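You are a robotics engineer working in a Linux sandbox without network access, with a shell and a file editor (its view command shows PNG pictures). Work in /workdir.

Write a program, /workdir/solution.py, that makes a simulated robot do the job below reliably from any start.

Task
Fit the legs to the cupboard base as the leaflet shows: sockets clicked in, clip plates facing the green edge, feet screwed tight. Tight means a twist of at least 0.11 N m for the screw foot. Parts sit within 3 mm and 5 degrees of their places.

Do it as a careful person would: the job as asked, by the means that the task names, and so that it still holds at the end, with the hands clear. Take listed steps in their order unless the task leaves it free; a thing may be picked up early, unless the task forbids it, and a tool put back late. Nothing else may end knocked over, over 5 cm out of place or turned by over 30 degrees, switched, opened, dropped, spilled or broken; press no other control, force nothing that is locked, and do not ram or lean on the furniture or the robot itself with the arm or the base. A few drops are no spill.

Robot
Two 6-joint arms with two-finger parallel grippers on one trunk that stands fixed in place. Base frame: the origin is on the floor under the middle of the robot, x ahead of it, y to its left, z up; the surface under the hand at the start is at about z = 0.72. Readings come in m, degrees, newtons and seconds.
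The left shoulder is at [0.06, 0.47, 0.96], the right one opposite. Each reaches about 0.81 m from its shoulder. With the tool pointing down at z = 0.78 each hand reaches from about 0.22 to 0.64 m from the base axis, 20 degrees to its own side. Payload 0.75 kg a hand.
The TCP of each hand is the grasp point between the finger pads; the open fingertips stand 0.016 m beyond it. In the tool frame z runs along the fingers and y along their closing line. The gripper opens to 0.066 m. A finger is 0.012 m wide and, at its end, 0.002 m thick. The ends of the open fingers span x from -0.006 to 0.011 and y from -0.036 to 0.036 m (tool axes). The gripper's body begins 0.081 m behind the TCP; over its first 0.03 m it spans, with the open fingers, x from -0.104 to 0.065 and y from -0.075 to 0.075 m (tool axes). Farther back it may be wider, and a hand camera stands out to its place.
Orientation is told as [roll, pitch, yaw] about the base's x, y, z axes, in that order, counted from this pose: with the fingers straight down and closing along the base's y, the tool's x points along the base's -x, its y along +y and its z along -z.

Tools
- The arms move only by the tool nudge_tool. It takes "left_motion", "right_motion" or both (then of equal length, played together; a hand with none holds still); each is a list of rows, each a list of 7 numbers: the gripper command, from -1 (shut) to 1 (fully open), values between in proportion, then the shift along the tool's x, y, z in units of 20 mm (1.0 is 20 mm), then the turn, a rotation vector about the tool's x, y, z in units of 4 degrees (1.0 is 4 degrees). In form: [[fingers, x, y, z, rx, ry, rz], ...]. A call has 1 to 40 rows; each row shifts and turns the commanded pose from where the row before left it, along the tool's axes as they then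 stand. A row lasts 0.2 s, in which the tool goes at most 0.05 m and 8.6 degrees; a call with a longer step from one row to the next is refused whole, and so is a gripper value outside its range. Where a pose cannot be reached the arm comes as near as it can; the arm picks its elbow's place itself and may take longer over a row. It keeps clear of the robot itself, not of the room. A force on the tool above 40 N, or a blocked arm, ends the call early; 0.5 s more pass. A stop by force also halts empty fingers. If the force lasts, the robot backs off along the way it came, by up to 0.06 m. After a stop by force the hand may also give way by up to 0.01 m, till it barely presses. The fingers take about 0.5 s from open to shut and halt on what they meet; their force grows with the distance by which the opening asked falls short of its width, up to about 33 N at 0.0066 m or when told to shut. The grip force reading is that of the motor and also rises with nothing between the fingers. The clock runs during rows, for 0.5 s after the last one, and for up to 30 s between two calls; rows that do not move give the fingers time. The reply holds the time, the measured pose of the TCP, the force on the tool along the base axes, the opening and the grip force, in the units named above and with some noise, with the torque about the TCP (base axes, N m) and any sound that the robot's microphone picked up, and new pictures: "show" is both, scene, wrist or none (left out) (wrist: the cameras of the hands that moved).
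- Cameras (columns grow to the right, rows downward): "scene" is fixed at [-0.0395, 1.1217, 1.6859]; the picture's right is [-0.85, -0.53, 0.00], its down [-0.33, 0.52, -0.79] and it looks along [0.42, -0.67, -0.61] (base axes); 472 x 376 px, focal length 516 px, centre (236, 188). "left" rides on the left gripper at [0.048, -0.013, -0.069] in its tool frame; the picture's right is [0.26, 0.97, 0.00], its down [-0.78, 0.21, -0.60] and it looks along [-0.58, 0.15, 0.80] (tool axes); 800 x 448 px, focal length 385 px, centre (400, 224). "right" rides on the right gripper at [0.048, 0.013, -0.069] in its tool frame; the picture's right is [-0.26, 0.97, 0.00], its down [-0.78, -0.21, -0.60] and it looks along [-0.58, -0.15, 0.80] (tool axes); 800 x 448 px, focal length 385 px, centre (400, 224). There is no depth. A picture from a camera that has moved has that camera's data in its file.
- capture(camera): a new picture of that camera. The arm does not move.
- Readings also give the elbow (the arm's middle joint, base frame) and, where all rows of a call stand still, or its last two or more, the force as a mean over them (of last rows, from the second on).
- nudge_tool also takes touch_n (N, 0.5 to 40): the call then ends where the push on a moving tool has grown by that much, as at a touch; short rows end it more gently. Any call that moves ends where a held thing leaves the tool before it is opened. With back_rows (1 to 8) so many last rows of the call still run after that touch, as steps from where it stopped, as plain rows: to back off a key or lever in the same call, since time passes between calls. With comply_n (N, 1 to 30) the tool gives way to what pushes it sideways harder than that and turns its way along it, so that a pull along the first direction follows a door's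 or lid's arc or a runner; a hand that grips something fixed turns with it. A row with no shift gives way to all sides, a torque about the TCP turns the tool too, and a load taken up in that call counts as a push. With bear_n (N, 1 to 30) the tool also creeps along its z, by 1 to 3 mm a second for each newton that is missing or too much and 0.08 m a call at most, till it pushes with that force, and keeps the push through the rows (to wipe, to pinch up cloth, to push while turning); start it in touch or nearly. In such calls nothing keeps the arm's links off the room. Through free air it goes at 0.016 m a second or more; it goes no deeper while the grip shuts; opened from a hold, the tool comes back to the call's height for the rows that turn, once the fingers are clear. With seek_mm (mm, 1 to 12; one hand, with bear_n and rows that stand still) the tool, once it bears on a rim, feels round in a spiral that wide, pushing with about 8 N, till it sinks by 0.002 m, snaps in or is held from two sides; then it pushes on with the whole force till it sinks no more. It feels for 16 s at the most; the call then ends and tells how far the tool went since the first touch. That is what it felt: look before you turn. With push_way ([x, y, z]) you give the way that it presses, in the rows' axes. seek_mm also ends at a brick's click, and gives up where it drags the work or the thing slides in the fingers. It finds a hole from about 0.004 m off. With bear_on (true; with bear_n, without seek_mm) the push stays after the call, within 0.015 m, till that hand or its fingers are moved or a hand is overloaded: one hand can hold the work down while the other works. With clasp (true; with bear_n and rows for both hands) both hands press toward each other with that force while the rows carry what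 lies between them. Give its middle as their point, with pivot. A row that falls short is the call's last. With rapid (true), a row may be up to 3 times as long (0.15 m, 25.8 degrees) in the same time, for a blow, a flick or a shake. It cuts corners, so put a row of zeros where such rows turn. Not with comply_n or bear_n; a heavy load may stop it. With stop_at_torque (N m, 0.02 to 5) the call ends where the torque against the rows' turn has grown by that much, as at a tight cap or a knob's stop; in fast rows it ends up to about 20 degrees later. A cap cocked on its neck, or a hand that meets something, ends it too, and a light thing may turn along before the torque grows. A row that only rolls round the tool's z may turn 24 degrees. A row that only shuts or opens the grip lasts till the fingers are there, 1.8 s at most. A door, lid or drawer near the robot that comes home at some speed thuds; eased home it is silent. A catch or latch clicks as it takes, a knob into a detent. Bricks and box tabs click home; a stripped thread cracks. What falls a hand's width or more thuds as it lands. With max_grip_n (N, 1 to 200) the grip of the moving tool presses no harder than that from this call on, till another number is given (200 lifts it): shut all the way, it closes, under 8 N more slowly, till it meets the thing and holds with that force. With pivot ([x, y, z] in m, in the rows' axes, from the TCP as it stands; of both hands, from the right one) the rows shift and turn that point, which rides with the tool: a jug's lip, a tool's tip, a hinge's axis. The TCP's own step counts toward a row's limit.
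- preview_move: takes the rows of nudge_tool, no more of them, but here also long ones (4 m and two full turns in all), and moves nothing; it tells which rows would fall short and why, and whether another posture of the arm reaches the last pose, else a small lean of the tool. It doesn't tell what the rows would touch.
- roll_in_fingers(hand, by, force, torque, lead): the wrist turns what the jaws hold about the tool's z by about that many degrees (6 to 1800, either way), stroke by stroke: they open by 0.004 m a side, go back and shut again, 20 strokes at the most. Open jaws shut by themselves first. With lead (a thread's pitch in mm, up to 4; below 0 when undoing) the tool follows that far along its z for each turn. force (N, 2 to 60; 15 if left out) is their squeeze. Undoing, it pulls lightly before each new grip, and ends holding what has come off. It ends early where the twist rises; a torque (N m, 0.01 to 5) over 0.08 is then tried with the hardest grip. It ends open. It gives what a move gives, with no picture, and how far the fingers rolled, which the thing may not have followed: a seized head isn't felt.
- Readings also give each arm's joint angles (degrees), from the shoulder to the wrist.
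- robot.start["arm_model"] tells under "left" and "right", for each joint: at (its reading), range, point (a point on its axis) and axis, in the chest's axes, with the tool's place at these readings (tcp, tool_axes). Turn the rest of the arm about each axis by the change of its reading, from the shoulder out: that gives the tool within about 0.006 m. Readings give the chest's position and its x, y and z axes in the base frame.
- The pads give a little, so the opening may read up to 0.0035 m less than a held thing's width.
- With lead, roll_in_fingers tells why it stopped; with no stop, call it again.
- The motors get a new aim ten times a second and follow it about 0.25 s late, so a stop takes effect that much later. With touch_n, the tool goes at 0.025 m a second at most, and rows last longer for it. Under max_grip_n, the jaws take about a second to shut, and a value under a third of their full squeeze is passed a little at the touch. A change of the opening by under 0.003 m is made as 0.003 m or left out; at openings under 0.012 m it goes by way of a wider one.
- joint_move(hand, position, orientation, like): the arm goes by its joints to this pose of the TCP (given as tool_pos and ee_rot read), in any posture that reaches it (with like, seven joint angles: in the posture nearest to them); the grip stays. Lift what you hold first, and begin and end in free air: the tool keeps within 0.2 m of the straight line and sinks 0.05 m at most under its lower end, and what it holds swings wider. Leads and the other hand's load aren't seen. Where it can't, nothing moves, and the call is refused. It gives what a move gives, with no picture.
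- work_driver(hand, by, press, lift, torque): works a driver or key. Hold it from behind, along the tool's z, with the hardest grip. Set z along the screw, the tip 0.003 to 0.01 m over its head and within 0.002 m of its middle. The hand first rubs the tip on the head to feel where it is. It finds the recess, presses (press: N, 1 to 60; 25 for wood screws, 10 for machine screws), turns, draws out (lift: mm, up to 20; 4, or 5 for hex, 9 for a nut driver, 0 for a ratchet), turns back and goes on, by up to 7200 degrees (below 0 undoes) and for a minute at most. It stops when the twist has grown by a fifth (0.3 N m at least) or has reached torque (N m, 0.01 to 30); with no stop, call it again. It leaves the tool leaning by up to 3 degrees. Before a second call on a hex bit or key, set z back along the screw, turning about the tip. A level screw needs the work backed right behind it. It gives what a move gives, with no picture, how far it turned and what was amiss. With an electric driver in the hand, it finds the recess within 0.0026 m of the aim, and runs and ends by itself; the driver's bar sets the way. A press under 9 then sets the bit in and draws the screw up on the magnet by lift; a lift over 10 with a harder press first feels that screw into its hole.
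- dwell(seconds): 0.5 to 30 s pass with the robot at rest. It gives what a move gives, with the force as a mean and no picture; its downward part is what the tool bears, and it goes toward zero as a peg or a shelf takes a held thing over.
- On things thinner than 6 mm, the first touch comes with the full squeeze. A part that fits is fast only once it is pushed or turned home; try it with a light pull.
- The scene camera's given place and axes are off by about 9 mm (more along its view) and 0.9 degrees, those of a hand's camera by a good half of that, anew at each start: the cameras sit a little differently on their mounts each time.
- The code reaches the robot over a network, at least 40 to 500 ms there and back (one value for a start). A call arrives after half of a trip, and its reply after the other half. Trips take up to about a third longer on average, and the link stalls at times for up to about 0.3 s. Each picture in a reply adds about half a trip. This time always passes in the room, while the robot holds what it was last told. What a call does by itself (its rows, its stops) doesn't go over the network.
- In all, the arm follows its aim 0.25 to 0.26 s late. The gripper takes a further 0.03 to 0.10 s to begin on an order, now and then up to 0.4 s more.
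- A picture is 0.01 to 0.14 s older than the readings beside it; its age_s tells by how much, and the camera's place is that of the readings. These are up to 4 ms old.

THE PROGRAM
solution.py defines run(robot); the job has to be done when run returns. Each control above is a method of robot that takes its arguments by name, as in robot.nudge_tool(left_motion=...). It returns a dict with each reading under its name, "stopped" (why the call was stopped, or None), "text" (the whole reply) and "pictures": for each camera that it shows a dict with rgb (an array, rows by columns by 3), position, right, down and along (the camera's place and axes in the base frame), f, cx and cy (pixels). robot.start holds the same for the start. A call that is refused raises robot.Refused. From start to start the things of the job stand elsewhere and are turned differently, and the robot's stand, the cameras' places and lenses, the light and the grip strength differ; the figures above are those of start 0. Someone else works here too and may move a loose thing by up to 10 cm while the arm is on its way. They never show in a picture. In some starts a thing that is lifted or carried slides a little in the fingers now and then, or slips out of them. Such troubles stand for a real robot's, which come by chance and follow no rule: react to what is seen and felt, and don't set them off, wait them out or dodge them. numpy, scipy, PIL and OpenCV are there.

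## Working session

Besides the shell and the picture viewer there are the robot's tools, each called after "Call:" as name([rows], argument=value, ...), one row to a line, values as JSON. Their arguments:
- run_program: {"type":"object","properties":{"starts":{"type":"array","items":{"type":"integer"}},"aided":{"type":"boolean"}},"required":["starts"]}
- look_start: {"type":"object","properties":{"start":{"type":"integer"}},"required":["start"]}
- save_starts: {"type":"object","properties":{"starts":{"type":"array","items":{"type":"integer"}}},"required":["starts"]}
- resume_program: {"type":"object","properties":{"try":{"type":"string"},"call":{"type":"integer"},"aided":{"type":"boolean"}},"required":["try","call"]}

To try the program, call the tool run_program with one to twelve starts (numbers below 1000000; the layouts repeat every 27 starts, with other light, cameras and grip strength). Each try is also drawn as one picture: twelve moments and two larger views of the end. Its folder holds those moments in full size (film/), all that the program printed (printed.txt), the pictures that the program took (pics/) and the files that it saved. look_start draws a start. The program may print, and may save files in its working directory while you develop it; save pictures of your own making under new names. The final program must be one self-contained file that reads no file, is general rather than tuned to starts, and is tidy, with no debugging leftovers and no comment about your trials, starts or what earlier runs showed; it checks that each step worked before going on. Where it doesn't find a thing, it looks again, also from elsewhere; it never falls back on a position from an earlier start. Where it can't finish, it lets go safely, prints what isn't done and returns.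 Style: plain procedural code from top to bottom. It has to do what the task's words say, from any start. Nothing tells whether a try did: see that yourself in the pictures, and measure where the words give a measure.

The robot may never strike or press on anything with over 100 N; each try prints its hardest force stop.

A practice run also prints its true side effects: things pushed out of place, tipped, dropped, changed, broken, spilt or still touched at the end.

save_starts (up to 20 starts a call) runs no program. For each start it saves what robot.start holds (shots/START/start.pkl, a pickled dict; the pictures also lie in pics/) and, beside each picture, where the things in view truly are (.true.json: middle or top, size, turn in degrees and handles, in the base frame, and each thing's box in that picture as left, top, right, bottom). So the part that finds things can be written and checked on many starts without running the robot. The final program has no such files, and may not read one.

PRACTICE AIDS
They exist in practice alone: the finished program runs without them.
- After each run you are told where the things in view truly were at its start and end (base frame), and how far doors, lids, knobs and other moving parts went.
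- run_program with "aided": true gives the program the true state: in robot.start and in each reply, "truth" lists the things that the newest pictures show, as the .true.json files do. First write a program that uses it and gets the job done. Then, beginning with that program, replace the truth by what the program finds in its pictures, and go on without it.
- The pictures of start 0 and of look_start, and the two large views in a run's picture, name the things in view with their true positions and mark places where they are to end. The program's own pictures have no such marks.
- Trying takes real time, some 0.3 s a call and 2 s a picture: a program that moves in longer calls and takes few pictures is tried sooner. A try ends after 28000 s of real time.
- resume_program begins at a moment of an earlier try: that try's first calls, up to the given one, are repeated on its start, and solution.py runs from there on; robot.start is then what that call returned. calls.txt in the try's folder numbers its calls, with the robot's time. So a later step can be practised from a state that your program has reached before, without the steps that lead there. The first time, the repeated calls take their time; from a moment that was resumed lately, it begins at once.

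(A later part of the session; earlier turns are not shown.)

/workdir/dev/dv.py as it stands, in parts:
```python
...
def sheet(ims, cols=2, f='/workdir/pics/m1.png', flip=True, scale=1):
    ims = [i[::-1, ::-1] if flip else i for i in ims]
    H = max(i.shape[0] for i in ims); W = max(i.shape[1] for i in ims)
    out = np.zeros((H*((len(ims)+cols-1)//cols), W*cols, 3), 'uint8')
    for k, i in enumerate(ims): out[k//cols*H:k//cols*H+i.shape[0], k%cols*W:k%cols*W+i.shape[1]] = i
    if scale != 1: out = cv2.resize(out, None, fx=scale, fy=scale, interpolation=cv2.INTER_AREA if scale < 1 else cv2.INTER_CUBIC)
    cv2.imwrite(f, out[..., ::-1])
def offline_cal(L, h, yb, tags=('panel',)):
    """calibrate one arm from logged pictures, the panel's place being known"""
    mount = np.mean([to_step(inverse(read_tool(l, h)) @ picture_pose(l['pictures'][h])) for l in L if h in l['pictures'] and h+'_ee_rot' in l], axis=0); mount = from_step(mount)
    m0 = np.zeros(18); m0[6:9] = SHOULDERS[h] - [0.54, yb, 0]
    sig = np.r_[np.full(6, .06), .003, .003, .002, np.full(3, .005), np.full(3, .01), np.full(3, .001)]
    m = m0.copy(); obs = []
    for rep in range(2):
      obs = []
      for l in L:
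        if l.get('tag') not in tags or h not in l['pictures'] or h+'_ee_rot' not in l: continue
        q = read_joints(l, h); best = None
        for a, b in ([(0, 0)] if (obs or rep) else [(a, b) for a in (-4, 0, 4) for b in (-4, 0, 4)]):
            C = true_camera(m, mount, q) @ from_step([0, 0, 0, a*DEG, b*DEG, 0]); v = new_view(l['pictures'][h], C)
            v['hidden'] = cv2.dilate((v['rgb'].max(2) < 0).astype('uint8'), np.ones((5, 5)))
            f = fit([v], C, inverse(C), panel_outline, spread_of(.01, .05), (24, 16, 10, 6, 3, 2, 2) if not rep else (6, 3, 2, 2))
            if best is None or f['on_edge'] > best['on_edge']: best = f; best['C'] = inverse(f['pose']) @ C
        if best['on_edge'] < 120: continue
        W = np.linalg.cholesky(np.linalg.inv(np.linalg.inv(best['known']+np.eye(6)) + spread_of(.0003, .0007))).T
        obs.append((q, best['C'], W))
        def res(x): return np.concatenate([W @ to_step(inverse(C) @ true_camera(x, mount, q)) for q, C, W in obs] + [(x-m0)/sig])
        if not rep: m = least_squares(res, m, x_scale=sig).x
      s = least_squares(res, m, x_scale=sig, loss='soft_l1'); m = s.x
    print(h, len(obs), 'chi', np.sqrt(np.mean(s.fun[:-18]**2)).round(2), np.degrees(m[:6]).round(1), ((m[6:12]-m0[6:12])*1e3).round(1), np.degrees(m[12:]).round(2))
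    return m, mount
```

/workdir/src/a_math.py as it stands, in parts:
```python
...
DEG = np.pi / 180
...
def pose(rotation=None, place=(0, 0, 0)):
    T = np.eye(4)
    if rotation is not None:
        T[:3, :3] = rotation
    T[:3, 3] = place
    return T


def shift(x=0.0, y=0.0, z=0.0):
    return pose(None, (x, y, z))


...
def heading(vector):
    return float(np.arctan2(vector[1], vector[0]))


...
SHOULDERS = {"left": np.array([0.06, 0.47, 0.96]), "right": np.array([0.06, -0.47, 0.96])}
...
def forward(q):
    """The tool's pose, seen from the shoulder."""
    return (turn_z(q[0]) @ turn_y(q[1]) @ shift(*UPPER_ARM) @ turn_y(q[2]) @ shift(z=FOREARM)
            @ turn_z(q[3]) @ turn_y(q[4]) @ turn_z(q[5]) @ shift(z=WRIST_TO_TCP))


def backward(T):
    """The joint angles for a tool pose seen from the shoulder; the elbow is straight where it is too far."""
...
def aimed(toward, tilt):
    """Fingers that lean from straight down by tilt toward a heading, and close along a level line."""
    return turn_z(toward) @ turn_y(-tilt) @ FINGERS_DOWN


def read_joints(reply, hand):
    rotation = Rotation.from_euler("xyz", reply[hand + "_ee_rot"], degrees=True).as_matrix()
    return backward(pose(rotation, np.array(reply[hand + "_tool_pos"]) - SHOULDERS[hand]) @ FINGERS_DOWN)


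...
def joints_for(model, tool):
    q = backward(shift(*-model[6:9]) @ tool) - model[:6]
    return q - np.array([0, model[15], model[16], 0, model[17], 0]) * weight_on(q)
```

Call:
run_program(starts=[0,2,3,5], aided=true)

```text
start 0: the program ran to its end; ended at 122 s after 56 calls; force stops 0; side effects: none; picture: runs/008_start0/film.png
truly, at the start (base frame, m): leg tube middle [0.335, 0.397, 0.762], turned 73.0 degrees; leg tube middle [0.485, 0.4, 0.78], turned -90.0 degrees; leg tube middle [0.447, 0.341, 0.78], turned 127.0 degrees; leg tube middle [0.417, 0.4, 0.78], turned -90.0 degrees; plinth clip middle [0.429, -0.075, 0.751], turned 152.0 degrees; plinth clip middle [0.4, -0.152, 0.751], turned 111.0 degrees; leg socket middle [0.65, 0.315, 0.761], turned -90.0 degrees; leg socket middle [0.65, 0.4, 0.761], turned -90.0 degrees; leg socket middle [0.565, 0.315, 0.761], turned -90.0 degrees; leg socket middle [0.565, 0.4, 0.761], turned -90.0 degrees; screw foot middle [0.65, -0.095, 0.763], turned -90.0 degrees; screw foot middle [0.65, -0.18, 0.763], turned -90.0 degrees; screw foot middle [0.565, -0.095, 0.763], turned -90.0 degrees; screw foot middle [0.565, -0.18, 0.763], turned -90.0 degrees; cupboard base panel middle [0.54, 0.11, 0.747], turned -90.0 degrees; leg kit board middle [0.54, 0.11, 0.742], turned -90.0 degrees
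truly, at the end (base frame, m): leg tube middle [0.448, 0.196, 0.805], turned 52.0 degrees; leg tube middle [0.485, 0.4, 0.78], turned -90.0 degrees; leg tube middle [0.447, 0.341, 0.78], turned 127.0 degrees; leg tube middle [0.417, 0.4, 0.78], turned -90.0 degrees; plinth clip middle [0.429, -0.075, 0.751], turned 152.0 degrees; plinth clip middle [0.4, -0.152, 0.751], turned 111.0 degrees; leg socket middle [0.65, 0.315, 0.761], turned -90.0 degrees; leg socket middle [0.65, 0.4, 0.761], turned -90.0 degrees; leg socket middle [0.445, 0.197, 0.769], turned -110.0 degrees; leg socket middle [0.565, 0.4, 0.761], turned -90.0 degrees; screw foot middle [0.65, -0.095, 0.763], turned -90.0 degrees; screw foot middle [0.65, -0.18, 0.763], turned -90.0 degrees; screw foot middle [0.565, -0.095, 0.763], turned -90.0 degrees; screw foot middle [0.565, -0.18, 0.763], turned -90.0 degrees

start 2: the program ran to its end; ended at 202 s after 76 calls; force stops 0; side effects: none; picture: runs/008_start2/film.png
truly, at the start (base frame, m): leg tube middle [0.327, 0.117, 0.762], turned 94.0 degrees; leg tube middle [0.414, 0.304, 0.78], turned -165.0 degrees; leg tube middle [0.35, 0.019, 0.762], turned 124.0 degrees; leg tube middle [0.496, 0.357, 0.78], turned -62.0 degrees; plinth clip middle [0.345, -0.067, 0.733], turned -125.0 degrees; plinth clip middle [0.381, -0.255, 0.751], turned -143.0 degrees; leg socket middle [0.65, 0.215, 0.761], turned -90.0 degrees; leg socket middle [0.65, 0.3, 0.761], turned -90.0 degrees; leg socket middle [0.565, 0.215, 0.761], turned -90.0 degrees; leg socket middle [0.565, 0.3, 0.761], turned -90.0 degrees; screw foot middle [0.65, -0.195, 0.763], turned -90.0 degrees; screw foot middle [0.65, -0.28, 0.763], turned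 -90.0 degrees; screw foot middle [0.565, -0.195, 0.763], turned -90.0 degrees; screw foot middle [0.565, -0.28, 0.763], turned -90.0 degrees; cupboard base panel middle [0.54, 0.01, 0.747], turned -90.0 degrees; leg kit board middle [0.54, 0.01, 0.742], turned -90.0 degrees
truly, at the end (base frame, m): leg tube middle [0.444, 0.098, 0.804], turned 103.0 degrees; leg tube middle [0.414, 0.304, 0.78], turned -165.0 degrees; leg tube middle [0.35, 0.019, 0.762], turned 124.0 degrees; leg tube middle [0.496, 0.357, 0.78], turned -62.0 degrees; plinth clip middle [0.381, -0.255, 0.751], turned -143.0 degrees; leg socket middle [0.65, 0.215, 0.761], turned -90.0 degrees; leg socket middle [0.65, 0.3, 0.761], turned -90.0 degrees; leg socket middle [0.444, 0.098, 0.767], turned -109.0 degrees; leg socket middle [0.565, 0.3, 0.761], turned -90.0 degrees; screw foot middle [0.65, -0.195, 0.763], turned -90.0 degrees; screw foot middle [0.65, -0.28, 0.763], turned -90.0 degrees; screw foot middle [0.444, 0.098, 0.854], turned -59.0 degrees; screw foot middle [0.565, -0.28, 0.763], turned -90.0 degrees; cupboard base panel middle [0.54, 0.01, 0.747], turned -90.0 degrees; leg kit board middle [0.54, 0.01, 0.742], turned -90.0 degrees

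start 3: the program ran to its end; ended at 205 s after 83 calls; force stops 0; side effects: none; picture: runs/008_start3/film.png
truly, at the start (base frame, m): leg tube middle [0.323, 0.249, 0.762], turned 26.0 degrees; leg tube middle [0.485, 0.25, 0.78], turned -90.0 degrees; leg tube middle [0.336, 0.103, 0.762], turned 154.0 degrees; leg tube middle [0.474, 0.301, 0.78], turned 16.0 degrees; plinth clip middle [0.318, -0.208, 0.733], turned 155.0 degrees; plinth clip middle [0.429, -0.219, 0.751], turned -81.0 degrees; leg socket middle [0.65, 0.165, 0.761], turned -90.0 degrees; leg socket middle [0.65, 0.25, 0.761], turned -90.0 degrees; leg socket middle [0.565, 0.165, 0.761], turned -90.0 degrees; leg socket middle [0.565, 0.25, 0.761], turned -90.0 degrees; screw foot middle [0.65, -0.245, 0.763], turned -90.0 degrees; screw foot middle [0.65, -0.33, 0.763], turned -90.0 degrees; screw foot middle [0.565, -0.245, 0.763], turned -90.0 degrees; screw foot middle [0.565, -0.33, 0.763], turned -90.0 degrees; cupboard base panel middle [0.54, -0.04, 0.747], turned -90.0 degrees; leg kit board middle [0.54, -0.04, 0.742], turned -90.0 degrees
truly, at the end (base frame, m): leg tube middle [0.447, 0.049, 0.805], turned 19.0 degrees; leg tube middle [0.485, 0.25, 0.78], turned -90.0 degrees; leg tube middle [0.474, 0.301, 0.78], turned 16.0 degrees; plinth clip middle [0.318, -0.208, 0.733], turned 155.0 degrees; plinth clip middle [0.429, -0.219, 0.751], turned -81.0 degrees; leg socket middle [0.65, 0.165, 0.761], turned -90.0 degrees; leg socket middle [0.65, 0.25, 0.761], turned -90.0 degrees; leg socket middle [0.445, 0.049, 0.768], turned -105.0 degrees; leg socket middle [0.565, 0.25, 0.761], turned -90.0 degrees; screw foot middle [0.65, -0.245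, 0.763], turned -90.0 degrees; screw foot middle [0.65, -0.33, 0.763], turned -90.0 degrees; screw foot middle [0.449, 0.051, 0.855], turned -60.0 degrees; cupboard base panel middle [0.54, -0.04, 0.747], turned -90.0 degrees; leg kit board middle [0.54, -0.04, 0.742], turned -90.0 degrees; cupboard base leaflet middle [0.875, 0.142, 0.853], turned -90.0 degrees

start 5: the program ran to its end; ended at 211 s after 81 calls; force stops 1, the hardest at 69 N; side effects: none; picture: runs/008_start5/film.png
truly, at the start (base frame, m): leg tube middle [0.349, -0.113, 0.762], turned -165.0 degrees; leg tube middle [0.473, 0.251, 0.78], turned 50.0 degrees; leg tube middle [0.468, 0.111, 0.78], turned 162.0 degrees; leg tube middle [0.417, 0.2, 0.78], turned -90.0 degrees; plinth clip middle [0.321, 0.011, 0.733], turned -24.0 degrees; plinth clip middle [0.383, -0.353, 0.751], turned 81.0 degrees; leg socket middle [0.65, 0.115, 0.761], turned -90.0 degrees; leg socket middle [0.65, 0.2, 0.761], turned -90.0 degrees; leg socket middle [0.565, 0.115, 0.761], turned -90.0 degrees; leg socket middle [0.565, 0.2, 0.761], turned -90.0 degrees; screw foot middle [0.65, -0.295, 0.763], turned -90.0 degrees; screw foot middle [0.65, -0.38, 0.763], turned -90.0 degrees; screw foot middle [0.565, -0.295, 0.763], turned -90.0 degrees; cupboard base panel middle [0.54, -0.09, 0.747], turned -90.0 degrees; leg kit board middle [0.54, -0.09, 0.742], turned -90.0 degrees
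truly, at the end (base frame, m): leg tube middle [0.521, -0.045, 0.772], turned -117.0 degrees; leg tube middle [0.473, 0.251, 0.78], turned 50.0 degrees; leg tube middle [0.468, 0.111, 0.78], turned 162.0 degrees; leg tube middle [0.417, 0.2, 0.78], turned -90.0 degrees; plinth clip middle [0.321, 0.011, 0.733], turned -24.0 degrees; plinth clip middle [0.383, -0.353, 0.751], turned 81.0 degrees; leg socket middle [0.65, 0.115, 0.761], turned -90.0 degrees; leg socket middle [0.65, 0.2, 0.761], turned -90.0 degrees; leg socket middle [0.444, -0.002, 0.768], turned -103.0 degrees; leg socket middle [0.565, 0.2, 0.761], turned -90.0 degrees; screw foot middle [0.65, -0.295, 0.763], turned -90.0 degrees; screw foot middle [0.65, -0.38, 0.763], turned -90.0 degrees; screw foot middle [0.401, -0.073, 0.779], turned -25.0 degrees; screw foot middle [0.565, -0.38, 0.763], turned -90.0 degrees; cupboard base panel middle [0.54, -0.09, 0.747], turned -90.0 degrees; leg kit board middle [0.54, -0.09, 0.742], turned -90.0 degrees
```

```bash
cd /workdir; cut -c1-420 runs/008_start2/say.txt
```

```text
skip [ 52.87  55.15  11.23   2.59 128.46   9.22]
right True cpu 0.3 [ 4.26 20.77  5.17  9.58  8.73] [-0.78  0.17  0.57  1.45  0.1  -1.75] [-0.22  1.08  1.93 -0.1  -5.37 -6.58] [-0.01 -0.24  0.14  0.   -0.05  0.03] True
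skip [-51.64  54.6   11.23  -2.61 129.01  -9.24]
left True cpu 0.3 [3.18 3.59 5.75 0.68 5.02] [ 0.43 -0.2  -0.02 -1.9  -0.6  -0.8 ] [-1.29  1.65  0.05  2.14 -4.27  9.93] [-0.    0.41  0.42 -0.02  0.02 -0.01] True
13 pick l t45.5 n15 [ 28.5 205.7 961.1] F [-9.9, 4.7, -3.1] M [-0.06, -0.08, -0.01] w 0.066 0.0   
14 pick l t49.7 n17 [ 27.8 202.  813.3] F [1.0, -1.2, 2.3] M [0.04, 0.12, 0.03] w 0.066 0.0   
15 pick l t52.3 n8 [ 26.9 203.4 781.8] F [0.9, 0.5, 3.5] M [0.07, 0.15, 0.04] w 0.066 0.1   
16 pick l t54.0 n1 [ 26.3 203.3 780.3] F [-5.3, 3.5, 3.5] M [-0.16, -0.16, -0.01] w 0.0389 32.7   
17 pick l t56.8 n9 [ 27.2 202.5 816.9] F [1.3, -1.2, -4.6] M [-0.01, -0.15, 0.0] w 0.0389 33.4   
18 pick l t60.9 n16 [ 25.8 203.9 961.7] F [0.9, 0.2, -3.1] M [-0.08, -0.13, 0.0] w 0.0389 32.4   
19 put l t63.0 n6 [-92.9  88.5 961.4] F [6.9, -7.5, 0.4] M [0.14, 0.12, 0.0] w 0.0389 33.2   
20 put l t67.0 n16 [-95.1  86.5 810.6] F [0.8, -0.9, 3.2] M [0.12, 0.13, -0.01] w 0.0389 32.5   
21 put l t68.7 n4 [-96.1  87.6 797. ] F [-5.3, 4.9, 2.0] M [0.09, 0.08, 0.02] w 0.0389 33.3   
22 put l t69.7 n1 [-94.   85.  800.3] F [0.4, 0.5, -4.4] M [0.01, -0.02, 0.02] w 0.0389 32.3   
23 put l t70.8 n1 [-91.7  85.4 802.9] F [4.6, -5.2, -2.6] M [0.03, 0.1, 0.03] w 0.0389 32.9   
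24 put l t71.8 n1 [-92.3  85.5 801.4] F [1.4, -1.4, 1.8] M [0.09, 0.1, 0.02] w 0.0389 33.1   
25 put l t72.8 n1 [-93.7  85.6 799.6] F [0.8, -0.6, 0.8] M [-0.05, -0.02, 0.02] w 0.0389 32.8   
26 put l t73.8 n1 [-94.   85.7 799.3] F [0.4, -1.1, 1.3] M [-0.1, -0.05, 0.03] w 0.0389 32.8   
   TRUE socket [-95.  86. 781.] -107.0 0
   tip [ 1.25 -0.28  3.05]
27 press l t81.6 n5 [-93.8  86.1 782.7] F [-2.3, 1.3, 1.7] M [-0.28, -0.07, -0.02] w 0.0386 32.5 {'push_way': [0.2612635863455241, -0.004327217418396018, 0.9652577964664616], 'bear_n': 25, 'seek_mm': 4} stopped in row 5 (left hand): it sank and bears again, or is held from two sides; the commanded pose is now the measured one ['the left tool went since the first touch: [0.0004, -0.0002, -0.0083]', 'heard: snap', 'sto
   TRUE socket [-96.  88. 767.] -108.0 0
   tip [  1.88   0.02 -13.57]
28 leave l t82.7 n1 [-93.9  86.1 782.8] F [-2.7, 0.7, -0.6] M [-0.21, -0.04, -0.01] w 0.0386 32.8   
29 leave l t84.0 n1 [-93.1  85.5 783. ] F [3.5, -2.8, -0.7] M [0.12, 0.1, 0.0] w 0.0658 0.2   
30 leave l t86.8 n10 [-94.5  86.2 818.6] F [-0.6, 0.2, -3.5] M [-0.08, -0.12, -0.02] w 0.0658 0.0   
   TRUE socket [-96.  88. 767.] -108.0 0
31 leave l t90.7 n15 [-92.5  85.9 954.3] F [-0.5, 0.1, -3.4] M [-0.12, -0.07, 0.0] w 0.0658 0.1   
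32 pick l t92.5 n5 [-207.4  104.4  956.6] F [4.7, -5.3, 0.1] M [0.14, 0.03, 0.02] w 0.0658 0.0   
33 pick l t96.4 n15 [-212.9  106.1  818.7] F [0.9, -0.6, 2.8] M [0.13, 0.07, 0.0] w 0.0658 0.1   
34 pick l t98.5 n6 [-211.3  106.2  791.2] F [-0.4, -1.1, 2.2] M [0.18, 0.05, -0.02] w 0.0658 0.0   
35 pick l t99.5 n1 [-211.2  104.8  793.6] F [3.4, -5.3, -3.6] M [0.11, 0.1, 0.0] w 0.0658 0.0   
36 pick l t101.2 n1 [-211.1  105.   794.1] F [1.9, -3.4, -0.1] M [-0.1, -0.06, 0.02] w 0.0308 32.8   
37 pick l t104.0 n9 [-212.   105.4  822.7] F [-0.7, 0.0, -4.8] M [-0.15, -0.08, 0.04] w 0.0308 32.8   
38 pick l t107.9 n15 [-210.9  106.5  959.5] F [0.2, -0.3, -4.9] M [-0.1, -0.1, -0.01] w 0.0308 33.1   
39 put l t109.9 n5 [-91.7  88.2 958.6] F [-6.2, 5.4, -2.1] M [-0.17, -0.04, 0.0] w 0.0308 32.7   
40 put l t112.5 n9 [-93.2  85.2 876.8] F [0.8, -0.2, 2.0] M [0.1, 0.11, -0.06] w 0.0308 32.7   
41 put l t114.1 n4 [-92.3  86.4 865.2] F [-1.0, 1.1, 1.8] M [0.15, 0.05, -0.01] w 0.0308 32.6   
42 put l t115.1 n1 [-92.4  86.5 864.9] F [-2.2, 0.9, 1.4] M [0.1, 0.02, 0.02] w 0.0308 32.6   
   TRUE tube [-95.  89. 833.] 103.0 1
   tip [0.92 0.62 2.37]
43 press l t119.3 n5 [-88.7  82.  836. ] F [-3.9, 4.2, 3.0] M [-0.19, -0.15, 0.01] w 0.0308 32.8 {'push_way': [0.2594047144209525, 0.004789873988931291, 0.9657568282147191], 'bear_n': 25, 'seek_mm': 4} stopped in row 5 (left hand): it sank and bears again, or is held from two sides; the commanded pose is now the measured one ['the left tool went since the first touch: [0.0029, -0.0028, -0.0233]', 'stopped in row 5 (l
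   TRUE tube [-93.  85. 805.] 103.0 6
   tip [  6.46  -6.37 -26.63]
44 leave l t120.5 n1 [-89.   82.1 836.1] F [-3.4, 3.1, -0.5] M [-0.25, -0.17, 0.03] w 0.0308 33.5   
45 leave l t121.7 n1 [-88.5  81.6 836.2] F [3.2, -2.6, 0.6] M [0.09, 0.12, -0.02] w 0.0658 0.1   
46 leave l t124.5 n10 [-88.7  82.6 870.9] F [-0.8, -0.5, -2.5] M [-0.04, -0.08, -0.05] w 0.0658 0.1   
   TRUE tube [-95.  87. 804.] 103.0 2
47 leave l t127.3 n9 [-88.7  82.2 954.8] F [0.0, -0.4, -3.9] M [-0.08, -0.11, 0.0] w 0.0658 0.0   
48 leave l t131.7 n18 [-278.3  456.9  985.6] F [4.9, -0.8, 1.3] M [-0.02, -0.16, -0.02] w 0.0658 0.1   
49 pick r t135.7 n16 [  25.8 -204.6  958.3] F [-5.9, -2.8, -0.3] M [-0.12, 0.17, -0.01] w 0.066 0.1   
50 pick r t139.7 n16 [  25.7 -199.7  814.2] F [1.6, 1.0, 2.7] M [-0.11, 0.17, 0.04] w 0.066 0.1   
51 pick r t141.9 n6 [  24.2 -197.3  784.9] F [-5.6, -2.1, 3.1] M [-0.11, 0.18, 0.05] w 0.066 0.0   
52 pick r t143.1 n1 [  26.4 -196.5  790.9] F [6.5, 3.7, -4.8] M [-0.02, 0.0, 0.02] w 0.066 0.0   
53 pick r t144.1 n1 [  25.6 -200.5  786.6] F [0.6, 0.6, 2.5] M [0.1, -0.07, -0.02] w 0.066 0.1   
54 pick r t145.1 n1 [  25.5 -202.8  784.6] F [-0.3, -0.1, 1.7] M [0.06, -0.05, -0.03] w 0.066 0.1   
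55 pick r t146.2 n1 [  27.9 -203.4  784.9] F [-4.9, -2.3, 3.3] M [-0.03, 0.18, -0.04] w 0.066 0.0   
56 pick r t147.3 n1 [  28.1 -203.6  786.5] F [6.1, 4.2, -4.9] M [-0.05, 0.1, -0.03] w 0.066 0.1   
57 pick r t148.2 n1 [  26.  -201.9  785.3] F [-0.2, 0.9, 2.8] M [0.04, -0.18, 0.01] w 0.066 0.1   
58 pick r t149.9 n1 [  25.3 -201.7  783.9] F [0.2, -0.6, 5.0] M [-0.13, 0.16, -0.03] w 0.0467 32.8   
59 pick r t152.7 n9 [  25.7 -202.8  812.9] F [4.6, 3.6, -5.1] M [0.09, -0.16, 0.04] w 0.0467 33.3   
60 pick r t156.8 n16 [  24.6 -202.3  960.6] F [-0.6, 0.6, -5.6] M [0.04, -0.19, 0.01] w 0.0467 33.0   
61 put r t160.2 n12 [-89.1  86.9 958.8] F [-7.2, -11.0, -1.7] M [-0.02, -0.06, -0.04] w 0.0467 33.2   
62 put r t162.2 n6 [-95.6  92.9 904. ] F [2.2, 2.4, 2.2] M [-0.19, 0.11, -0.02] w 0.0467 32.5   
63 put r t163.8 n4 [-93.5  89.8 894.1] F [0.3, 0.4, 1.4] M [-0.18, 0.08, 0.0] w 0.0467 32.8   
64 put r t164.8 n1 [-96.4  92.  892.6] F [1.6, 3.1, 2.3] M [-0.2, 0.05, -0.02] w 0.0467 32.5   
65 put r t165.8 n1 [-95.7  89.2 891.2] F [-4.2, -5.2, -2.1] M [0.12, -0.14, 0.0] w 0.0467 33.0   
66 put r t167.0 n1 [-92.   87.9 891.9] F [7.3, 11.0, -0.4] M [-0.14, 0.15, -0.03] w 0.0467 33.3   
67 put r t168.0 n1 [-93.3  93.4 900.1] F [-0.9, -1.9, -3.6] M [0.1, -0.09, 0.02] w 0.0467 32.9   
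68 put r t169.0 n1 [-95.1  92.5 894. ] F [4.5, 8.7, 5.7] M [-0.19, 0.19, -0.01] w 0.0467 32.3   
69 put r t170.0 n1 [-91.8  88.1 893.2] F [2.2, 2.4, -1.5] M [0.18, -0.06, 0.0] w 0.0467 32.9   
70 put r t171.1 n1 [-92.1  86.9 892.9] F [0.8, 1.0, -1.9] M [0.2, -0.07, 0.01] w 0.0467 32.7   
   TRUE foot [-94.  82. 869.] -61.0 3
   tip [ 6.63 -5.47  4.16]
71 press r t190.8 n5 [-90.9  92.4 876.6] F [-1.9, -4.1, 8.3] M [-0.1, 0.07, 0.0] w 0.0458 28.9 {'push_way': [0.6368173085834377, 0.04957902086039857, 0.7694190250956047], 'bear_n': 6, 'seek_mm': 4}  ['the right tool went since the first touch: [-0.0013, 0.0015, -0.0041]']
   TRUE foot [-95.  87. 854.] -59.0 1
   tip [  8.87   1.59 -12.16]
72 press r t192.8 n5 [-90.3  94.3 876.3] F [1.6, 0.6, 11.7] M [-0.41, 0.22, -0.04] w 0.0458 29.7 {'push_way': [0.6697531756953657, 0.04766634394563332, 0.7410523620506376], 'bear_n': 12}  
   TRUE foot [-94.  88. 854.] -59.0 1
   tip [  9.85   4.03 -12.47]
73 leave r t193.9 n1 [-90.3  94.5 876.2] F [0.4, 0.2, 12.6] M [-0.33, 0.21, -0.03] w 0.0458 29.3   
74 leave r t196.0 n1 [-89.3  95.1 877. ] F [2.0, 2.1, 0.5] M [-0.2, 0.14, -0.01] w 0.0655 0.0   ["right hand out of reach, approached as far as the arm can: row 1 (row 1: the arm can't take that pose from this posture; short by 0.0 m and 3.0 degrees)"]
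75 leave r t198.8 n10 [-96.6  87.4 877.8] F [0.1, 0.5, -4.2] M [0.11, -0.13, 0.01] w 0.0655 0.1   
   TRUE foot [-96.  88. 854.] -59.0 0
76 leave r t201.6 n9 [-95.7  89.8 917.8] F [-5.3, -7.7, -0.9] M [0.11, -0.02, 0.0] w 0.0655 0.1   
```

```bash
cd /workdir; for s in 0 3 5; do echo == $s; grep -E "^(left|right|skip)|press|TRUE|tip" runs/008_start$s/say.txt | cut -c1-400; done
```

```text
== 0
skip [ 54.26  59.77  11.23  -0.   109.01   3.87]
skip [ 64.67  67.54  11.23 -11.32  91.29  48.04]
skip [ 45.18  62.76  11.23   2.94 101.91 -34.5 ]
skip [ 57.52  57.64  11.23   2.28 126.     8.23]
right False cpu 0.1 [0.3  0.41] [-0.62 -0.37  0.55  1.89 -0.82 -1.11] [-1.16 -1.16  0.24 -2.24 -3.64  6.17] [ 0.73  0.03 -0.43 -0.    0.   -0.  ] True
left True cpu 0.4 [1.21 0.83 0.53 0.63 0.56 0.68] [ 0.58 -0.2   0.37 -1.56 -0.25 -2.63] [-0.33  0.82  1.44 -4.39  2.47 -0.57] [ 0.53 -0.49 -0.01  0.01 -0.02 -0.01] True
   TRUE socket [-95.  87. 782.] -109.0 3
   tip [0.25 0.17 5.32]
26 press l t65.7 n5 [-93.8  86.  794.8] F [-4.5, 2.4, 14.4] M [0.24, 0.37, 0.0] w 0.0378 33.0 {'push_way': [0.17463185644799029, 0.003330436052057632, 0.9846281647958439], 'bear_n': 5}  
   TRUE socket [-95.  87. 776.] -109.0 2
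   tip [ 0.75 -0.29 -1.67]
27 press l t67.5 n5 [-93.7  86.  794.7] F [-5.9, 4.2, 13.0] M [0.09, 0.17, 0.01] w 0.0378 33.3 {'push_way': [0.17631373002832293, 0.0031306668769353926, 0.9843290443385309], 'bear_n': 12}  
   TRUE socket [-95.  87. 776.] -109.0 2
   tip [ 0.85 -0.28 -1.77]
28 press l t69.2 n5 [-90.5  83.9 789. ] F [-13.1, 8.4, 27.5] M [0.29, 0.36, 0.08] w 0.0376 32.8 {'push_way': [0.17631612022827464, 0.003129349304650877, 0.9843286203908623], 'bear_n': 25}  
   TRUE socket [-94.  86. 771.] -110.0 8
   tip [ 4.61 -2.87 -7.48]
   TRUE socket [-94.  87. 770.] -110.0 5
   TRUE tube [-96.  88. 834.] 53.0 1
   tip [-0.05 -0.17  3.12]
49 press l t107.5 n5 [-94.2  87.1 863.2] F [0.9, -0.8, 7.3] M [0.16, 0.27, 0.05] w 0.0308 32.4 {'push_way': [0.17162213899870296, 0.0021994335971218483, 0.9851603950105596], 'bear_n': 5}  
   TRUE tube [-96.  88. 834.] 53.0 1
   tip [ 0.26 -0.51  2.52]
50 press l t109.2 n5 [-93.6  86.9 844.8] F [2.7, -1.4, 3.2] M [-0.01, 0.08, -0.01] w 0.0308 32.6 {'push_way': [0.1750501256884073, 0.002335375024228247, 0.9845567528182259], 'bear_n': 12}  
   TRUE tube [-96.  88. 815.] 53.0 1
   tip [  0.96  -0.77 -15.86]
51 press l t111.0 n5 [-88.2  82.9 834.2] F [-0.5, 0.0, 21.7] M [0.12, 0.25, 0.03] w 0.0308 33.1 {'push_way': [0.17669512106419402, 0.001734332323043974, 0.9842641039291757], 'bear_n': 25}  
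   TRUE tube [-91.  85. 806.] 52.0 6
   tip [  8.52  -6.31 -26.43]
   TRUE tube [-92.  86. 805.] 52.0 4
== 3
skip [ 50.06  53.73  11.23   2.76 129.87   9.7 ]
right True cpu 0.3 [2.68 1.74 3.95 2.69 6.38] [ 0.31  0.27  0.12 -1.42  2.15  1.83] [  5.53   2.18   0.82   1.31  -4.79 -10.32] [-0.12  0.15 -0.13 -0.02 -0.03  0.02] True
skip [-54.29  55.85  11.23  -2.47 127.77  -8.81]
left True cpu 0.3 [ 2.86  3.9  28.64  3.62  9.31] [-0.38 -1.6   1.73  0.98 -2.52 -2.25] [-9.38 -4.7  -0.57  0.83 -1.32 -1.6 ] [ 0.24 -0.15  0.89 -0.01 -0.01  0.02] True
   TRUE socket [-95.  92. 781.] -106.0 1
   tip [0.34 2.98 3.14]
28 press l t90.6 n5 [-98.   83.3 788.8] F [2.3, -5.0, 8.1] M [-0.09, -0.11, 0.07] w 0.0383 30.4 {'push_way': [0.42223316016948054, -0.003942110590139275, 0.9064786915407274], 'bear_n': 25, 'seek_mm': 5}  ['the left tool went since the first touch: [-0.0012, 0.0002, -0.0055]']
   TRUE socket [-96.  89. 769.] -104.0 2
   tip [ 0.21 -1.16 -8.88]
   TRUE socket [-96.  88. 769.] -105.0 1
   TRUE tube [-97.  97. 835.] 17.0 4
   tip [-0.9   3.05  5.35]
52 press l t143.0 n5 [-90.1  84.1 837.1] F [-2.3, 1.6, 0.6] M [-0.02, -0.13, 0.01] w 0.0278 29.6 {'push_way': [0.42201333421898374, -0.004279548178078552, 0.9065795228267446], 'bear_n': 25, 'seek_mm': 5} stopped in row 5 (left hand): it sank and bears again, or is held from two sides; the commanded pose is now the measured one ['the left tool went since the first touch: [0.0027, -0.0002, -0.026]',
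   TRUE tube [-93.  92. 805.] 16.0 5
   tip [  2.39  -5.86 -23.77]
   TRUE tube [-94.  91. 805.] 17.0 3
   TRUE foot [-93.  87. 871.] -62.0 2
   tip [5.3  0.57 4.6 ]
78 press r t195.9 n5 [-90.1  90.1 896.1] F [-5.2, -8.1, -1.9] M [0.08, -0.11, 0.02] w 0.0473 29.4 {'push_way': [0.5118392871171864, 0.02575887450949263, 0.8586949543041317], 'bear_n': 6, 'seek_mm': 4} stopped in row 5 (right hand): it sank and bears again, or is held from two sides; the commanded pose is now the measured one ['the right tool went since the first touch: [-0.0004, -0.0017, -0.0008]'
   TRUE foot [-93.  86. 871.] -62.0 2
   tip [ 6.19 -0.33  3.98]
79 press r t197.8 n5 [-86.2  96.5 895. ] F [0.9, 2.3, 7.5] M [-0.21, 0.06, -0.03] w 0.0473 29.4 {'push_way': [0.5179610067784038, 0.03280356845528084, 0.8547750121252388], 'bear_n': 12}  
   TRUE foot [-88.  92. 869.] -61.0 2
   tip [11.26  7.65  2.89]
   TRUE foot [-91.  91. 855.] -60.0 2
== 5
right True cpu 0.4 [1.1  2.46 0.83 4.67 0.82 1.2 ] [ 0.94  0.43 -0.1  -3.22  0.72 -0.34] [ 0.84  2.79  1.29 -0.92 -1.77  5.47] [-0.36 -0.03 -0.37 -0.01 -0.03  0.03] True
skip [-53.4   59.28  11.23   0.   109.5   -4.  ]
skip [-64.09  67.26  11.23  11.39  91.64 -48.37]
skip [-56.69  57.14  11.23  -2.34 126.5   -8.44]
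left False cpu 0.2 [1.59 0.86 1.79] [ 2.2  -0.75  0.77 -5.47 -0.69 -1.58] [-3.35  0.28  0.49  4.91  2.51  5.15] [ 0.43 -0.65  0.19  0.01  0.    0.  ] True
   TRUE socket [-98.  88. 780.] -106.0 0
   tip [-0.77 -0.06  3.26]
23 press l t84.5 n5 [-92.7  83.7 787.7] F [4.7, -7.2, 7.6] M [0.15, 0.23, 0.05] w 0.038 31.6 {'push_way': [0.42259675131238955, 0.00389043861334338, 0.9063094671620783], 'bear_n': 25, 'seek_mm': 4}  ['the left tool went since the first touch: [0.002, -0.0016, -0.0065]']
   TRUE socket [-96.  87. 769.] -102.0 3
   tip [ 2.09 -2.22 -9.55]
   TRUE socket [-96.  87. 769.] -102.0 3
   TRUE tube [-95.  87. 836.] -153.0 1
   tip [0.47 0.19 4.21]
48 press l t136.7 n5 [-80.4  74.7 858.1] F [-0.7, 1.2, 2.1] M [-0.2, -0.03, -0.04] w 0.0299 33.1 {'push_way': [0.4190601512353726, -0.002020931207712965, 0.9079562244313544], 'bear_n': 25, 'seek_mm': 4} stopped in row 5 (left hand): it sank and bears again, or is held from two sides; the commanded pose is now the measured one ['the left tool went since the first touch: [0.0048, -0.0065, -0.0016]',
   TRUE tube [-80.  75. 831.] -154.0 3
   tip [ 20.14 -17.35  -1.39]
   TRUE tube [-19.  45. 772.] -117.0 90
   TRUE foot [-97.  88. 872.] -47.0 0
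   tip [1.17 1.13 5.57]
76 press r t201.5 n5 [-93.3  99.  836.4] F [-0.8, -0.5, 1.9] M [-0.1, 0.03, -0.02] w 0.0462 32.7 {'push_way': [0.34537688615061757, -0.0016585733869447933, 0.9384626021569661], 'bear_n': 6, 'seek_mm': 4}  ['stops so far: 1, the hardest at 69 N']
   TRUE foot [-95.  96. 816.] -47.0 2
   tip [  2.89  10.3  -50.92]
77 press r t203.3 n5 [-91.7 103.4 831.7] F [-2.5, -3.9, 13.0] M [-0.3, 0.33, 0.13] w 0.0462 33.0 {'push_way': [0.3813106435373804, -0.0045323598256739655, 0.9244358554488892], 'bear_n': 12}  ['stops so far: 1, the hardest at 69 N']
   TRUE foot [-93. 102. 811.] -47.0 3
   tip [  5.14  15.62 -55.61]
   TRUE foot [-139.   17.  779.] -25.0 180
```

```bash
cd /workdir; grep -hE "heard" runs/008_start*/say.txt | sed 's/{.*}//' | cut -c1-520; echo; sed -n '/^4[0-9] /,$p' runs/008_start5/say.txt | grep -vE "press|TRUE|tip" | cut -c1-330 | sed -n '9,28p'; cd dev; cat > t14.py <<'E'
from dv import *
L=pickle.load(open('/workdir/runs/007_start7/log.pkl','rb')); h='left'
def jac(q):
    T=forward(q); J=[]
    for j in range(6):
        T2=forward(q+1e-6*np.eye(6)[j]); J.append(np.r_[(T2[:3,3]-T[:3,3])/1e-6, Rotation.from_matrix(T2[:3,:3]@T[:3,:3].T).as_rotvec()/1e-6])
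    return np.array(J).T
for s in (3,80,157):
    A=[];B=[]
    for l in L[s:s+75]:
        q=read_joints(l,h); c=backward(pose(l['cmd'][h][1],l['cmd'][h][0]-SHOULDERS[h])); A.append(q-c); B.append(jac(q).T@np.r_[l[h+'_wrist_force'],l[h+'_moment']])
    A=np.array(A);B=np.array(B)
    print([ '%.1f %.2f (%.2f)'%(*np.polyfit(A[:,j],B[:,j],1),np.std(B[:,j]-np.polyval(np.polyfit(A[:,j],B[:,j],1),A[:,j]))) for j in range(6)])
E
python t14.py
```

```text
27 press l t81.6 n5 [-93.8  86.1 782.7] F [-2.3, 1.3, 1.7] M [-0.28, -0.07, -0.02] w 0.0386 32.5  stopped in row 5 (left hand): it sank and bears again, or is held from two sides; the commanded pose is now the measured one ['the left tool went since the first touch: [0.0004, -0.0002, -0.0083]', 'heard: snap', 'stopped in row 5 (left hand): it sank and bears again, or is held from two sides; the commanded pose is now the measured one']
78 press r t195.9 n5 [-90.1  90.1 896.1] F [-5.2, -8.1, -1.9] M [0.08, -0.11, 0.02] w 0.0473 29.4  stopped in row 5 (right hand): it sank and bears again, or is held from two sides; the commanded pose is now the measured one ['the right tool went since the first touch: [-0.0004, -0.0017, -0.0008]', 'heard: snap', 'stopped in row 5 (right hand): it sank and bears again, or is held from two sides; the commanded pose is now the measured one']
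48 press l t136.7 n5 [-80.4  74.7 858.1] F [-0.7, 1.2, 2.1] M [-0.2, -0.03, -0.04] w 0.0299 33.1  stopped in row 5 (left hand): it sank and bears again, or is held from two sides; the commanded pose is now the measured one ['the left tool went since the first touch: [0.0048, -0.0065, -0.0016]', 'heard: snap', 'stopped in row 5 (left hand): it sank and bears again, or is held from two sides; the commanded pose is now the measured one']

49 leave l t137.8 n1 [-80.6  74.7 858.2] F [1.5, -0.1, -0.2] M [-0.27, -0.08, 0.0] w 0.0299 33.1   
50 leave l t138.9 n1 [-81.   74.1 858. ] F [-0.9, 0.8, -0.7] M [-0.06, -0.12, -0.02] w 0.066 0.2   
51 leave l t141.6 n10 [-80.9  74.5 894.7] F [0.5, 0.1, -3.6] M [-0.14, -0.12, -0.04] w 0.066 0.0   
52 leave l t143.9 n7 [-81.2  72.3 955.9] F [0.3, 0.4, -3.4] M [-0.12, -0.14, 0.03] w 0.066 0.0   
53 leave l t149.3 n23 [-282.5  550.8  990. ] F [4.5, -0.2, -0.2] M [0.06, -0.19, -0.01] w 0.066 0.0   
54 pick r t152.7 n13 [  21.4 -206.7  953.4] F [-6.2, -2.6, -1.4] M [-0.06, 0.12, -0.02] w 0.066 0.0   
55 pick r t156.4 n15 [  21.3 -199.8  810.9] F [1.7, -0.6, 2.4] M [0.03, 0.17, 0.01] w 0.066 0.1   
56 pick r t158.5 n6 [  30.6 -198.8  801.4] F [-13.8, -5.6, 19.5] M [-0.73, 0.2, -0.33] w 0.066 0.0   
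57 pick r t159.6 n2 [  33.5 -198.5  801. ] F [-8.4, -2.7, 22.6] M [-0.72, 0.14, -0.26] w 0.066 0.2   
58 pick r t160.7 n2 [  33.7 -198.6  800.8] F [-5.1, -2.1, 23.9] M [-0.85, 0.01, 0.02] w 0.066 0.1   
59 pick r t162.0 n2 [  33.9 -199.1  800.3] F [-7.3, -2.4, 27.4] M [-0.86, -0.15, -0.04] w 0.066 0.0   
60 pick r t163.3 n2 [  34.2 -199.5  800.2] F [-5.3, -0.1, 32.4] M [-1.03, -0.16, -0.1] w 0.0658 0.0   
61 pick r t164.4 n2 [  34.3 -199.7  800. ] F [-0.8, 3.3, 32.5] M [-0.94, -0.13, -0.01] w 0.0655 0.0   
62 pick r t165.8 n2 [  26.1 -202.7  782.1] F [-1.8, -0.3, 7.4] M [-0.39, 0.03, -0.15] w 0.066 0.0  stopped in row 2 (right hand): the force on the tool passed its limit at 69 N (the readings are from after the stop); the commanded pose is now the measured one ['stops so far: 1, the hardest at 69 N', 'stopped in row 2 (right hand
63 pick r t167.4 n1 [  26.9 -203.8  782.3] F [0.3, -1.1, 1.0] M [-0.08, 0.17, 0.01] w 0.0462 33.2   ['stops so far: 1, the hardest at 69 N']
64 pick r t170.1 n9 [  30.6 -202.8  822.6] F [0.5, -0.5, -3.9] M [0.04, -0.14, -0.02] w 0.0462 33.1   ['stops so far: 1, the hardest at 69 N']
65 pick r t173.9 n15 [  27.4 -209.7  960. ] F [0.8, 1.1, -3.8] M [-0.01, -0.17, 0.0] w 0.0462 32.5   ['stops so far: 1, the hardest at 69 N']
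66 put r t177.4 n13 [-97.6  89.8 917.1] F [-7.0, -7.9, -1.0] M [0.1, -0.06, 0.01] w 0.0462 32.5   ['stops so far: 1, the hardest at 69 N']
67 put r t178.5 n2 [-92.2  84.5 895.9] F [7.9, 9.3, -0.1] M [-0.12, 0.02, 0.01] w 0.0462 32.8   ['stops so far: 1, the hardest at 69 N']
68 put r t179.8 n3 [-95.2  80.9 854.1] F [0.1, 0.5, 1.7] M [-0.09, 0.04, -0.01] w 0.0462 32.5   ['stops so far: 1, the hardest at 69 N']
['35.2 -0.07 (0.24)', '32.8 -0.50 (0.94)', '182.7 1.36 (0.93)', '-36.8 0.14 (0.09)', '-112.4 0.97 (0.68)', '3.5 -0.00 (0.02)']
['42.8 0.08 (0.34)', '35.3 -0.74 (0.89)', '107.4 0.74 (1.10)', '3.5 -0.01 (0.07)', '-18.0 0.05 (0.79)', '-5.1 -0.00 (0.02)']
['87.7 -0.06 (0.42)', '41.8 -1.06 (0.82)', '77.2 1.18 (0.93)', '0.6 0.01 (0.05)', '-20.9 0.21 (0.73)', '-3.2 0.01 (0.03)']
```

View /workdir/runs/008_start2/film.png

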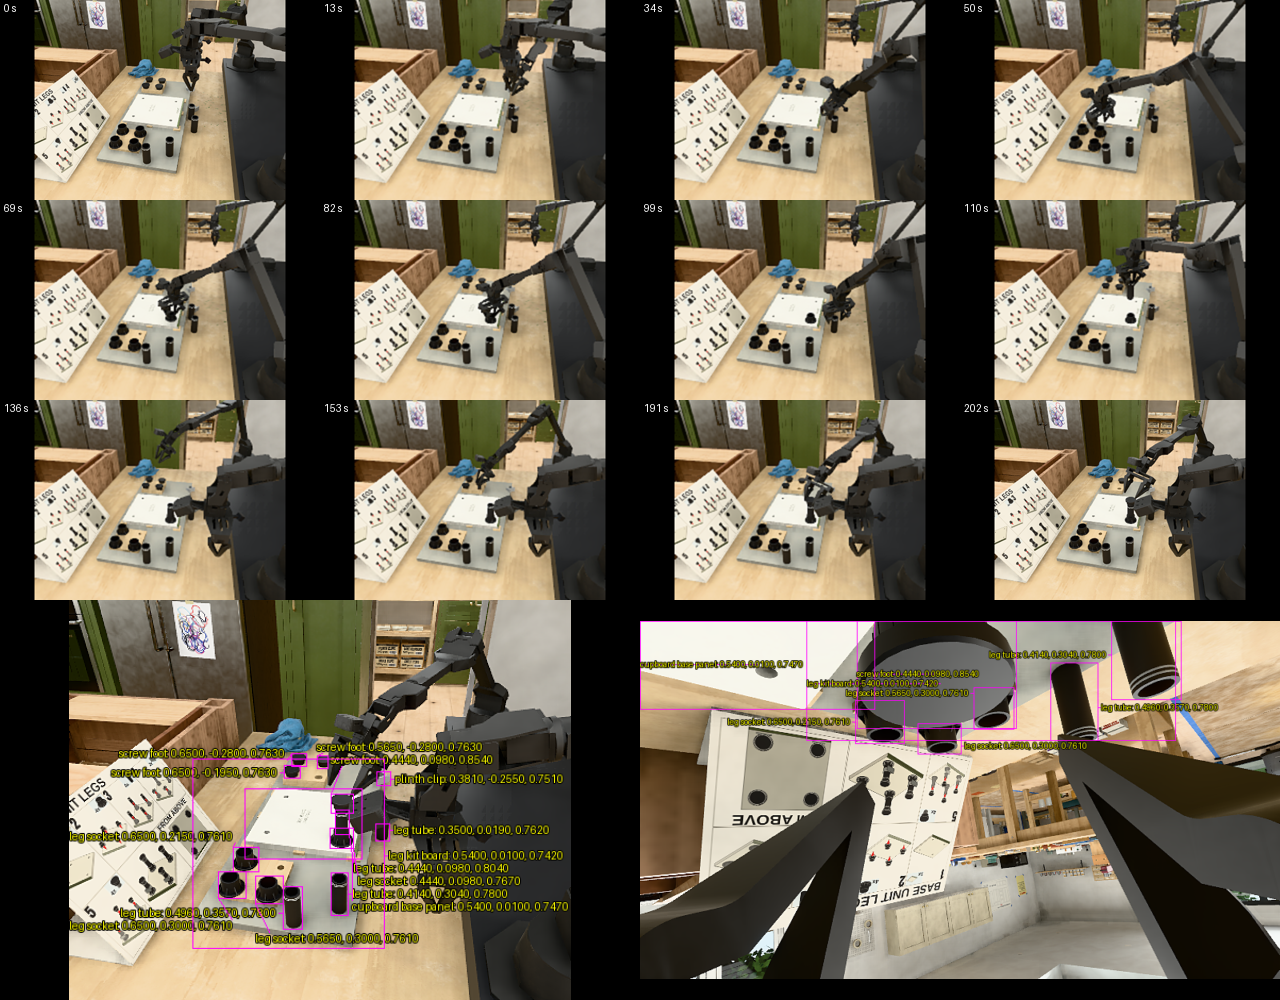

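```bash
cd /workdir/dev; cat >> t14.py <<'E'
print()
for mode in ('p3','pinv','d0.01','d0.03','d0.1','d0.2'):
  out=[]
  for s in (3,80,157):
    A=[];B=[]
    for l in L[s:s+75]:
        q=read_joints(l,h); c=backward(pose(l['cmd'][h][1],l['cmd'][h][0]-SHOULDERS[h])); J=jac(q)
        if mode=='p3': P=np.zeros((3,6)); P[:,:3]=np.linalg.inv(J[:3,:3].T)
        elif mode=='pinv': P=np.linalg.pinv(J[:3].T)
        else: P=np.linalg.solve(J@J.T+float(mode[1:])**2*np.eye(6),J)[:3]
        A.append(np.c_[(P*(q-c))[:,[0,1,2,4]],np.eye(3)]); B.append(l[h+'_wrist_force'])
    A=np.vstack(A);B=np.concatenate(B); x=np.linalg.lstsq(A,B,rcond=None)[0]; out.append(str(x.round(0))+' %.2f'%np.std(A@x-B))
  print(mode,*out)
E
python t14.py | tail -6; python - <<'E'
from dv import *
L=pickle.load(open('/workdir/runs/008_start2/log.pkl','rb'))
for i in range(48,70): print(i+1,(read_joints(L[i],'right')/DEG).round(2))
m=L[50]['model']; p=np.array([.025,-.205,.783]); T=shift(*p)@aimed(heading(p-m[6:9]),40*DEG)@shift(-.0025)
for z in (.177,.03,0): print((joints_for(m,shift(z=z)@T)/DEG).round(2))
E
```

```text
p3 [ 37.  69. 116.   0.  -4.   4.   3.] 1.95 [41. 80. 67. -0. -5.  4.  3.] 2.43 [83. 69. 34. -0. -9.  7.  4.] 3.04
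pinv [ 43.  89. 403. 218.  -2.   2.   0.] 1.82 [ 43.  84. 299. 221.  -3.   2.   2.] 2.12 [ 85.  72. 211. 189.  -6.   4.   2.] 2.72
d0.01 [36. 58. 78.  4. -5.  5. -0.] 1.68 [ 34.  64.  76. -79.  -5.   3.   3.] 2.20 [ 67.  50.  38. -52.  -8.   6.   3.] 2.99
d0.03 [36. 61. 83.  7. -5.  5. -0.] 1.68 [ 35.  70.  82. -81.  -5.   3.   3.] 2.21 [ 68.  61.  44. -53.  -8.   7.   4.] 2.96
d0.1 [ 39.  91. 139.  29.  -5.   4.   0.] 1.68 [ 39. 119. 134. -90.  -5.   3.   4.] 2.36 [ 86. 136. 114. -59.  -8.   6.   7.] 3.13
d0.2 [ 47. 125. 325.  58.  -4.   4.   0.] 1.78 [ 52. 156. 259. -70.  -3.   2.   4.] 2.69 [125. 160. 321. -19.  -6.   4.   6.] 3.66
49 [29.26 21.74 88.45 -1.6  29.33  2.44]
50 [29.6  36.3  95.24  0.04  7.46  0.42]
51 [29.93 40.13 94.7  -0.52  4.66  0.92]
52 [29.84 39.58 95.    1.64  3.72 -1.31]
53 [29.59 39.84 95.12 -0.69  4.14  1.21]
54 [29.4  39.95 95.29 -0.92  4.06  0.99]
55 [29.27 40.15 94.86 -2.34  4.2   2.77]
56 [29.17 39.94 95.    0.38  4.06  0.28]
57 [29.44 39.97 95.12 -0.21  4.1   0.69]
58 [29.6  40.1  95.16 -4.73  4.05  4.87]
59 [29.53 36.29 95.33 -3.97  7.8   4.56]
60 [29.53 21.49 88.51 -1.66 29.22  2.16]
61 [56.81 46.88 44.61 -4.61 48.05  2.17]
62 [57.15 49.16 50.79 -3.07 39.61  3.01]
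63 [56.75 49.21 52.72 -2.52 37.4   2.27]
64 [57.01 49.29 52.9  -2.27 37.04  2.35]
65 [56.77 49.33 52.75 -1.87 37.95  2.37]
66 [56.99 49.29 52.93 -4.95 37.36  2.18]
67 [56.87 49.19 51.99 -2.33 37.26  3.56]
68 [56.87 49.28 52.82 -1.84 36.72  2.51]
69 [56.89 49.19 52.93 -4.37 37.29  2.26]
70 [56.92 49.06 53.12 -4.74 37.53  2.32]
[29.24 21.63 88.03 -1.45 29.65  1.75]
[29.24 36.09 95.36 -1.45  7.82  1.75]
[29.24 40.01 95.18 -1.45  4.08  1.75]
```

```bash
cd /workdir/dev; cat > m2.py <<'E'
import sys
from dv import *
ims=[]
for a in sys.argv[1:]:
    if not a.isdigit(): L=pickle.load(open(f'/workdir/runs/{a}/log.pkl','rb')); continue
    l=L[int(a)-1]
    for c,p in l['pictures'].items():
        im=(255*(np.asarray(p['rgb'])/255.)**.6).astype('uint8'); im=np.ascontiguousarray(im[::-1,::-1] if c!='scene' else im)
        cv2.putText(im,f"{a} {c} {l.get('tag')}",(5,15),0,.5,(255,0,255)); ims.append(im)
sheet(ims,flip=False)
E
python m2.py 008_start2 18 26 38 42 60 70
```

```text
(no output)
```

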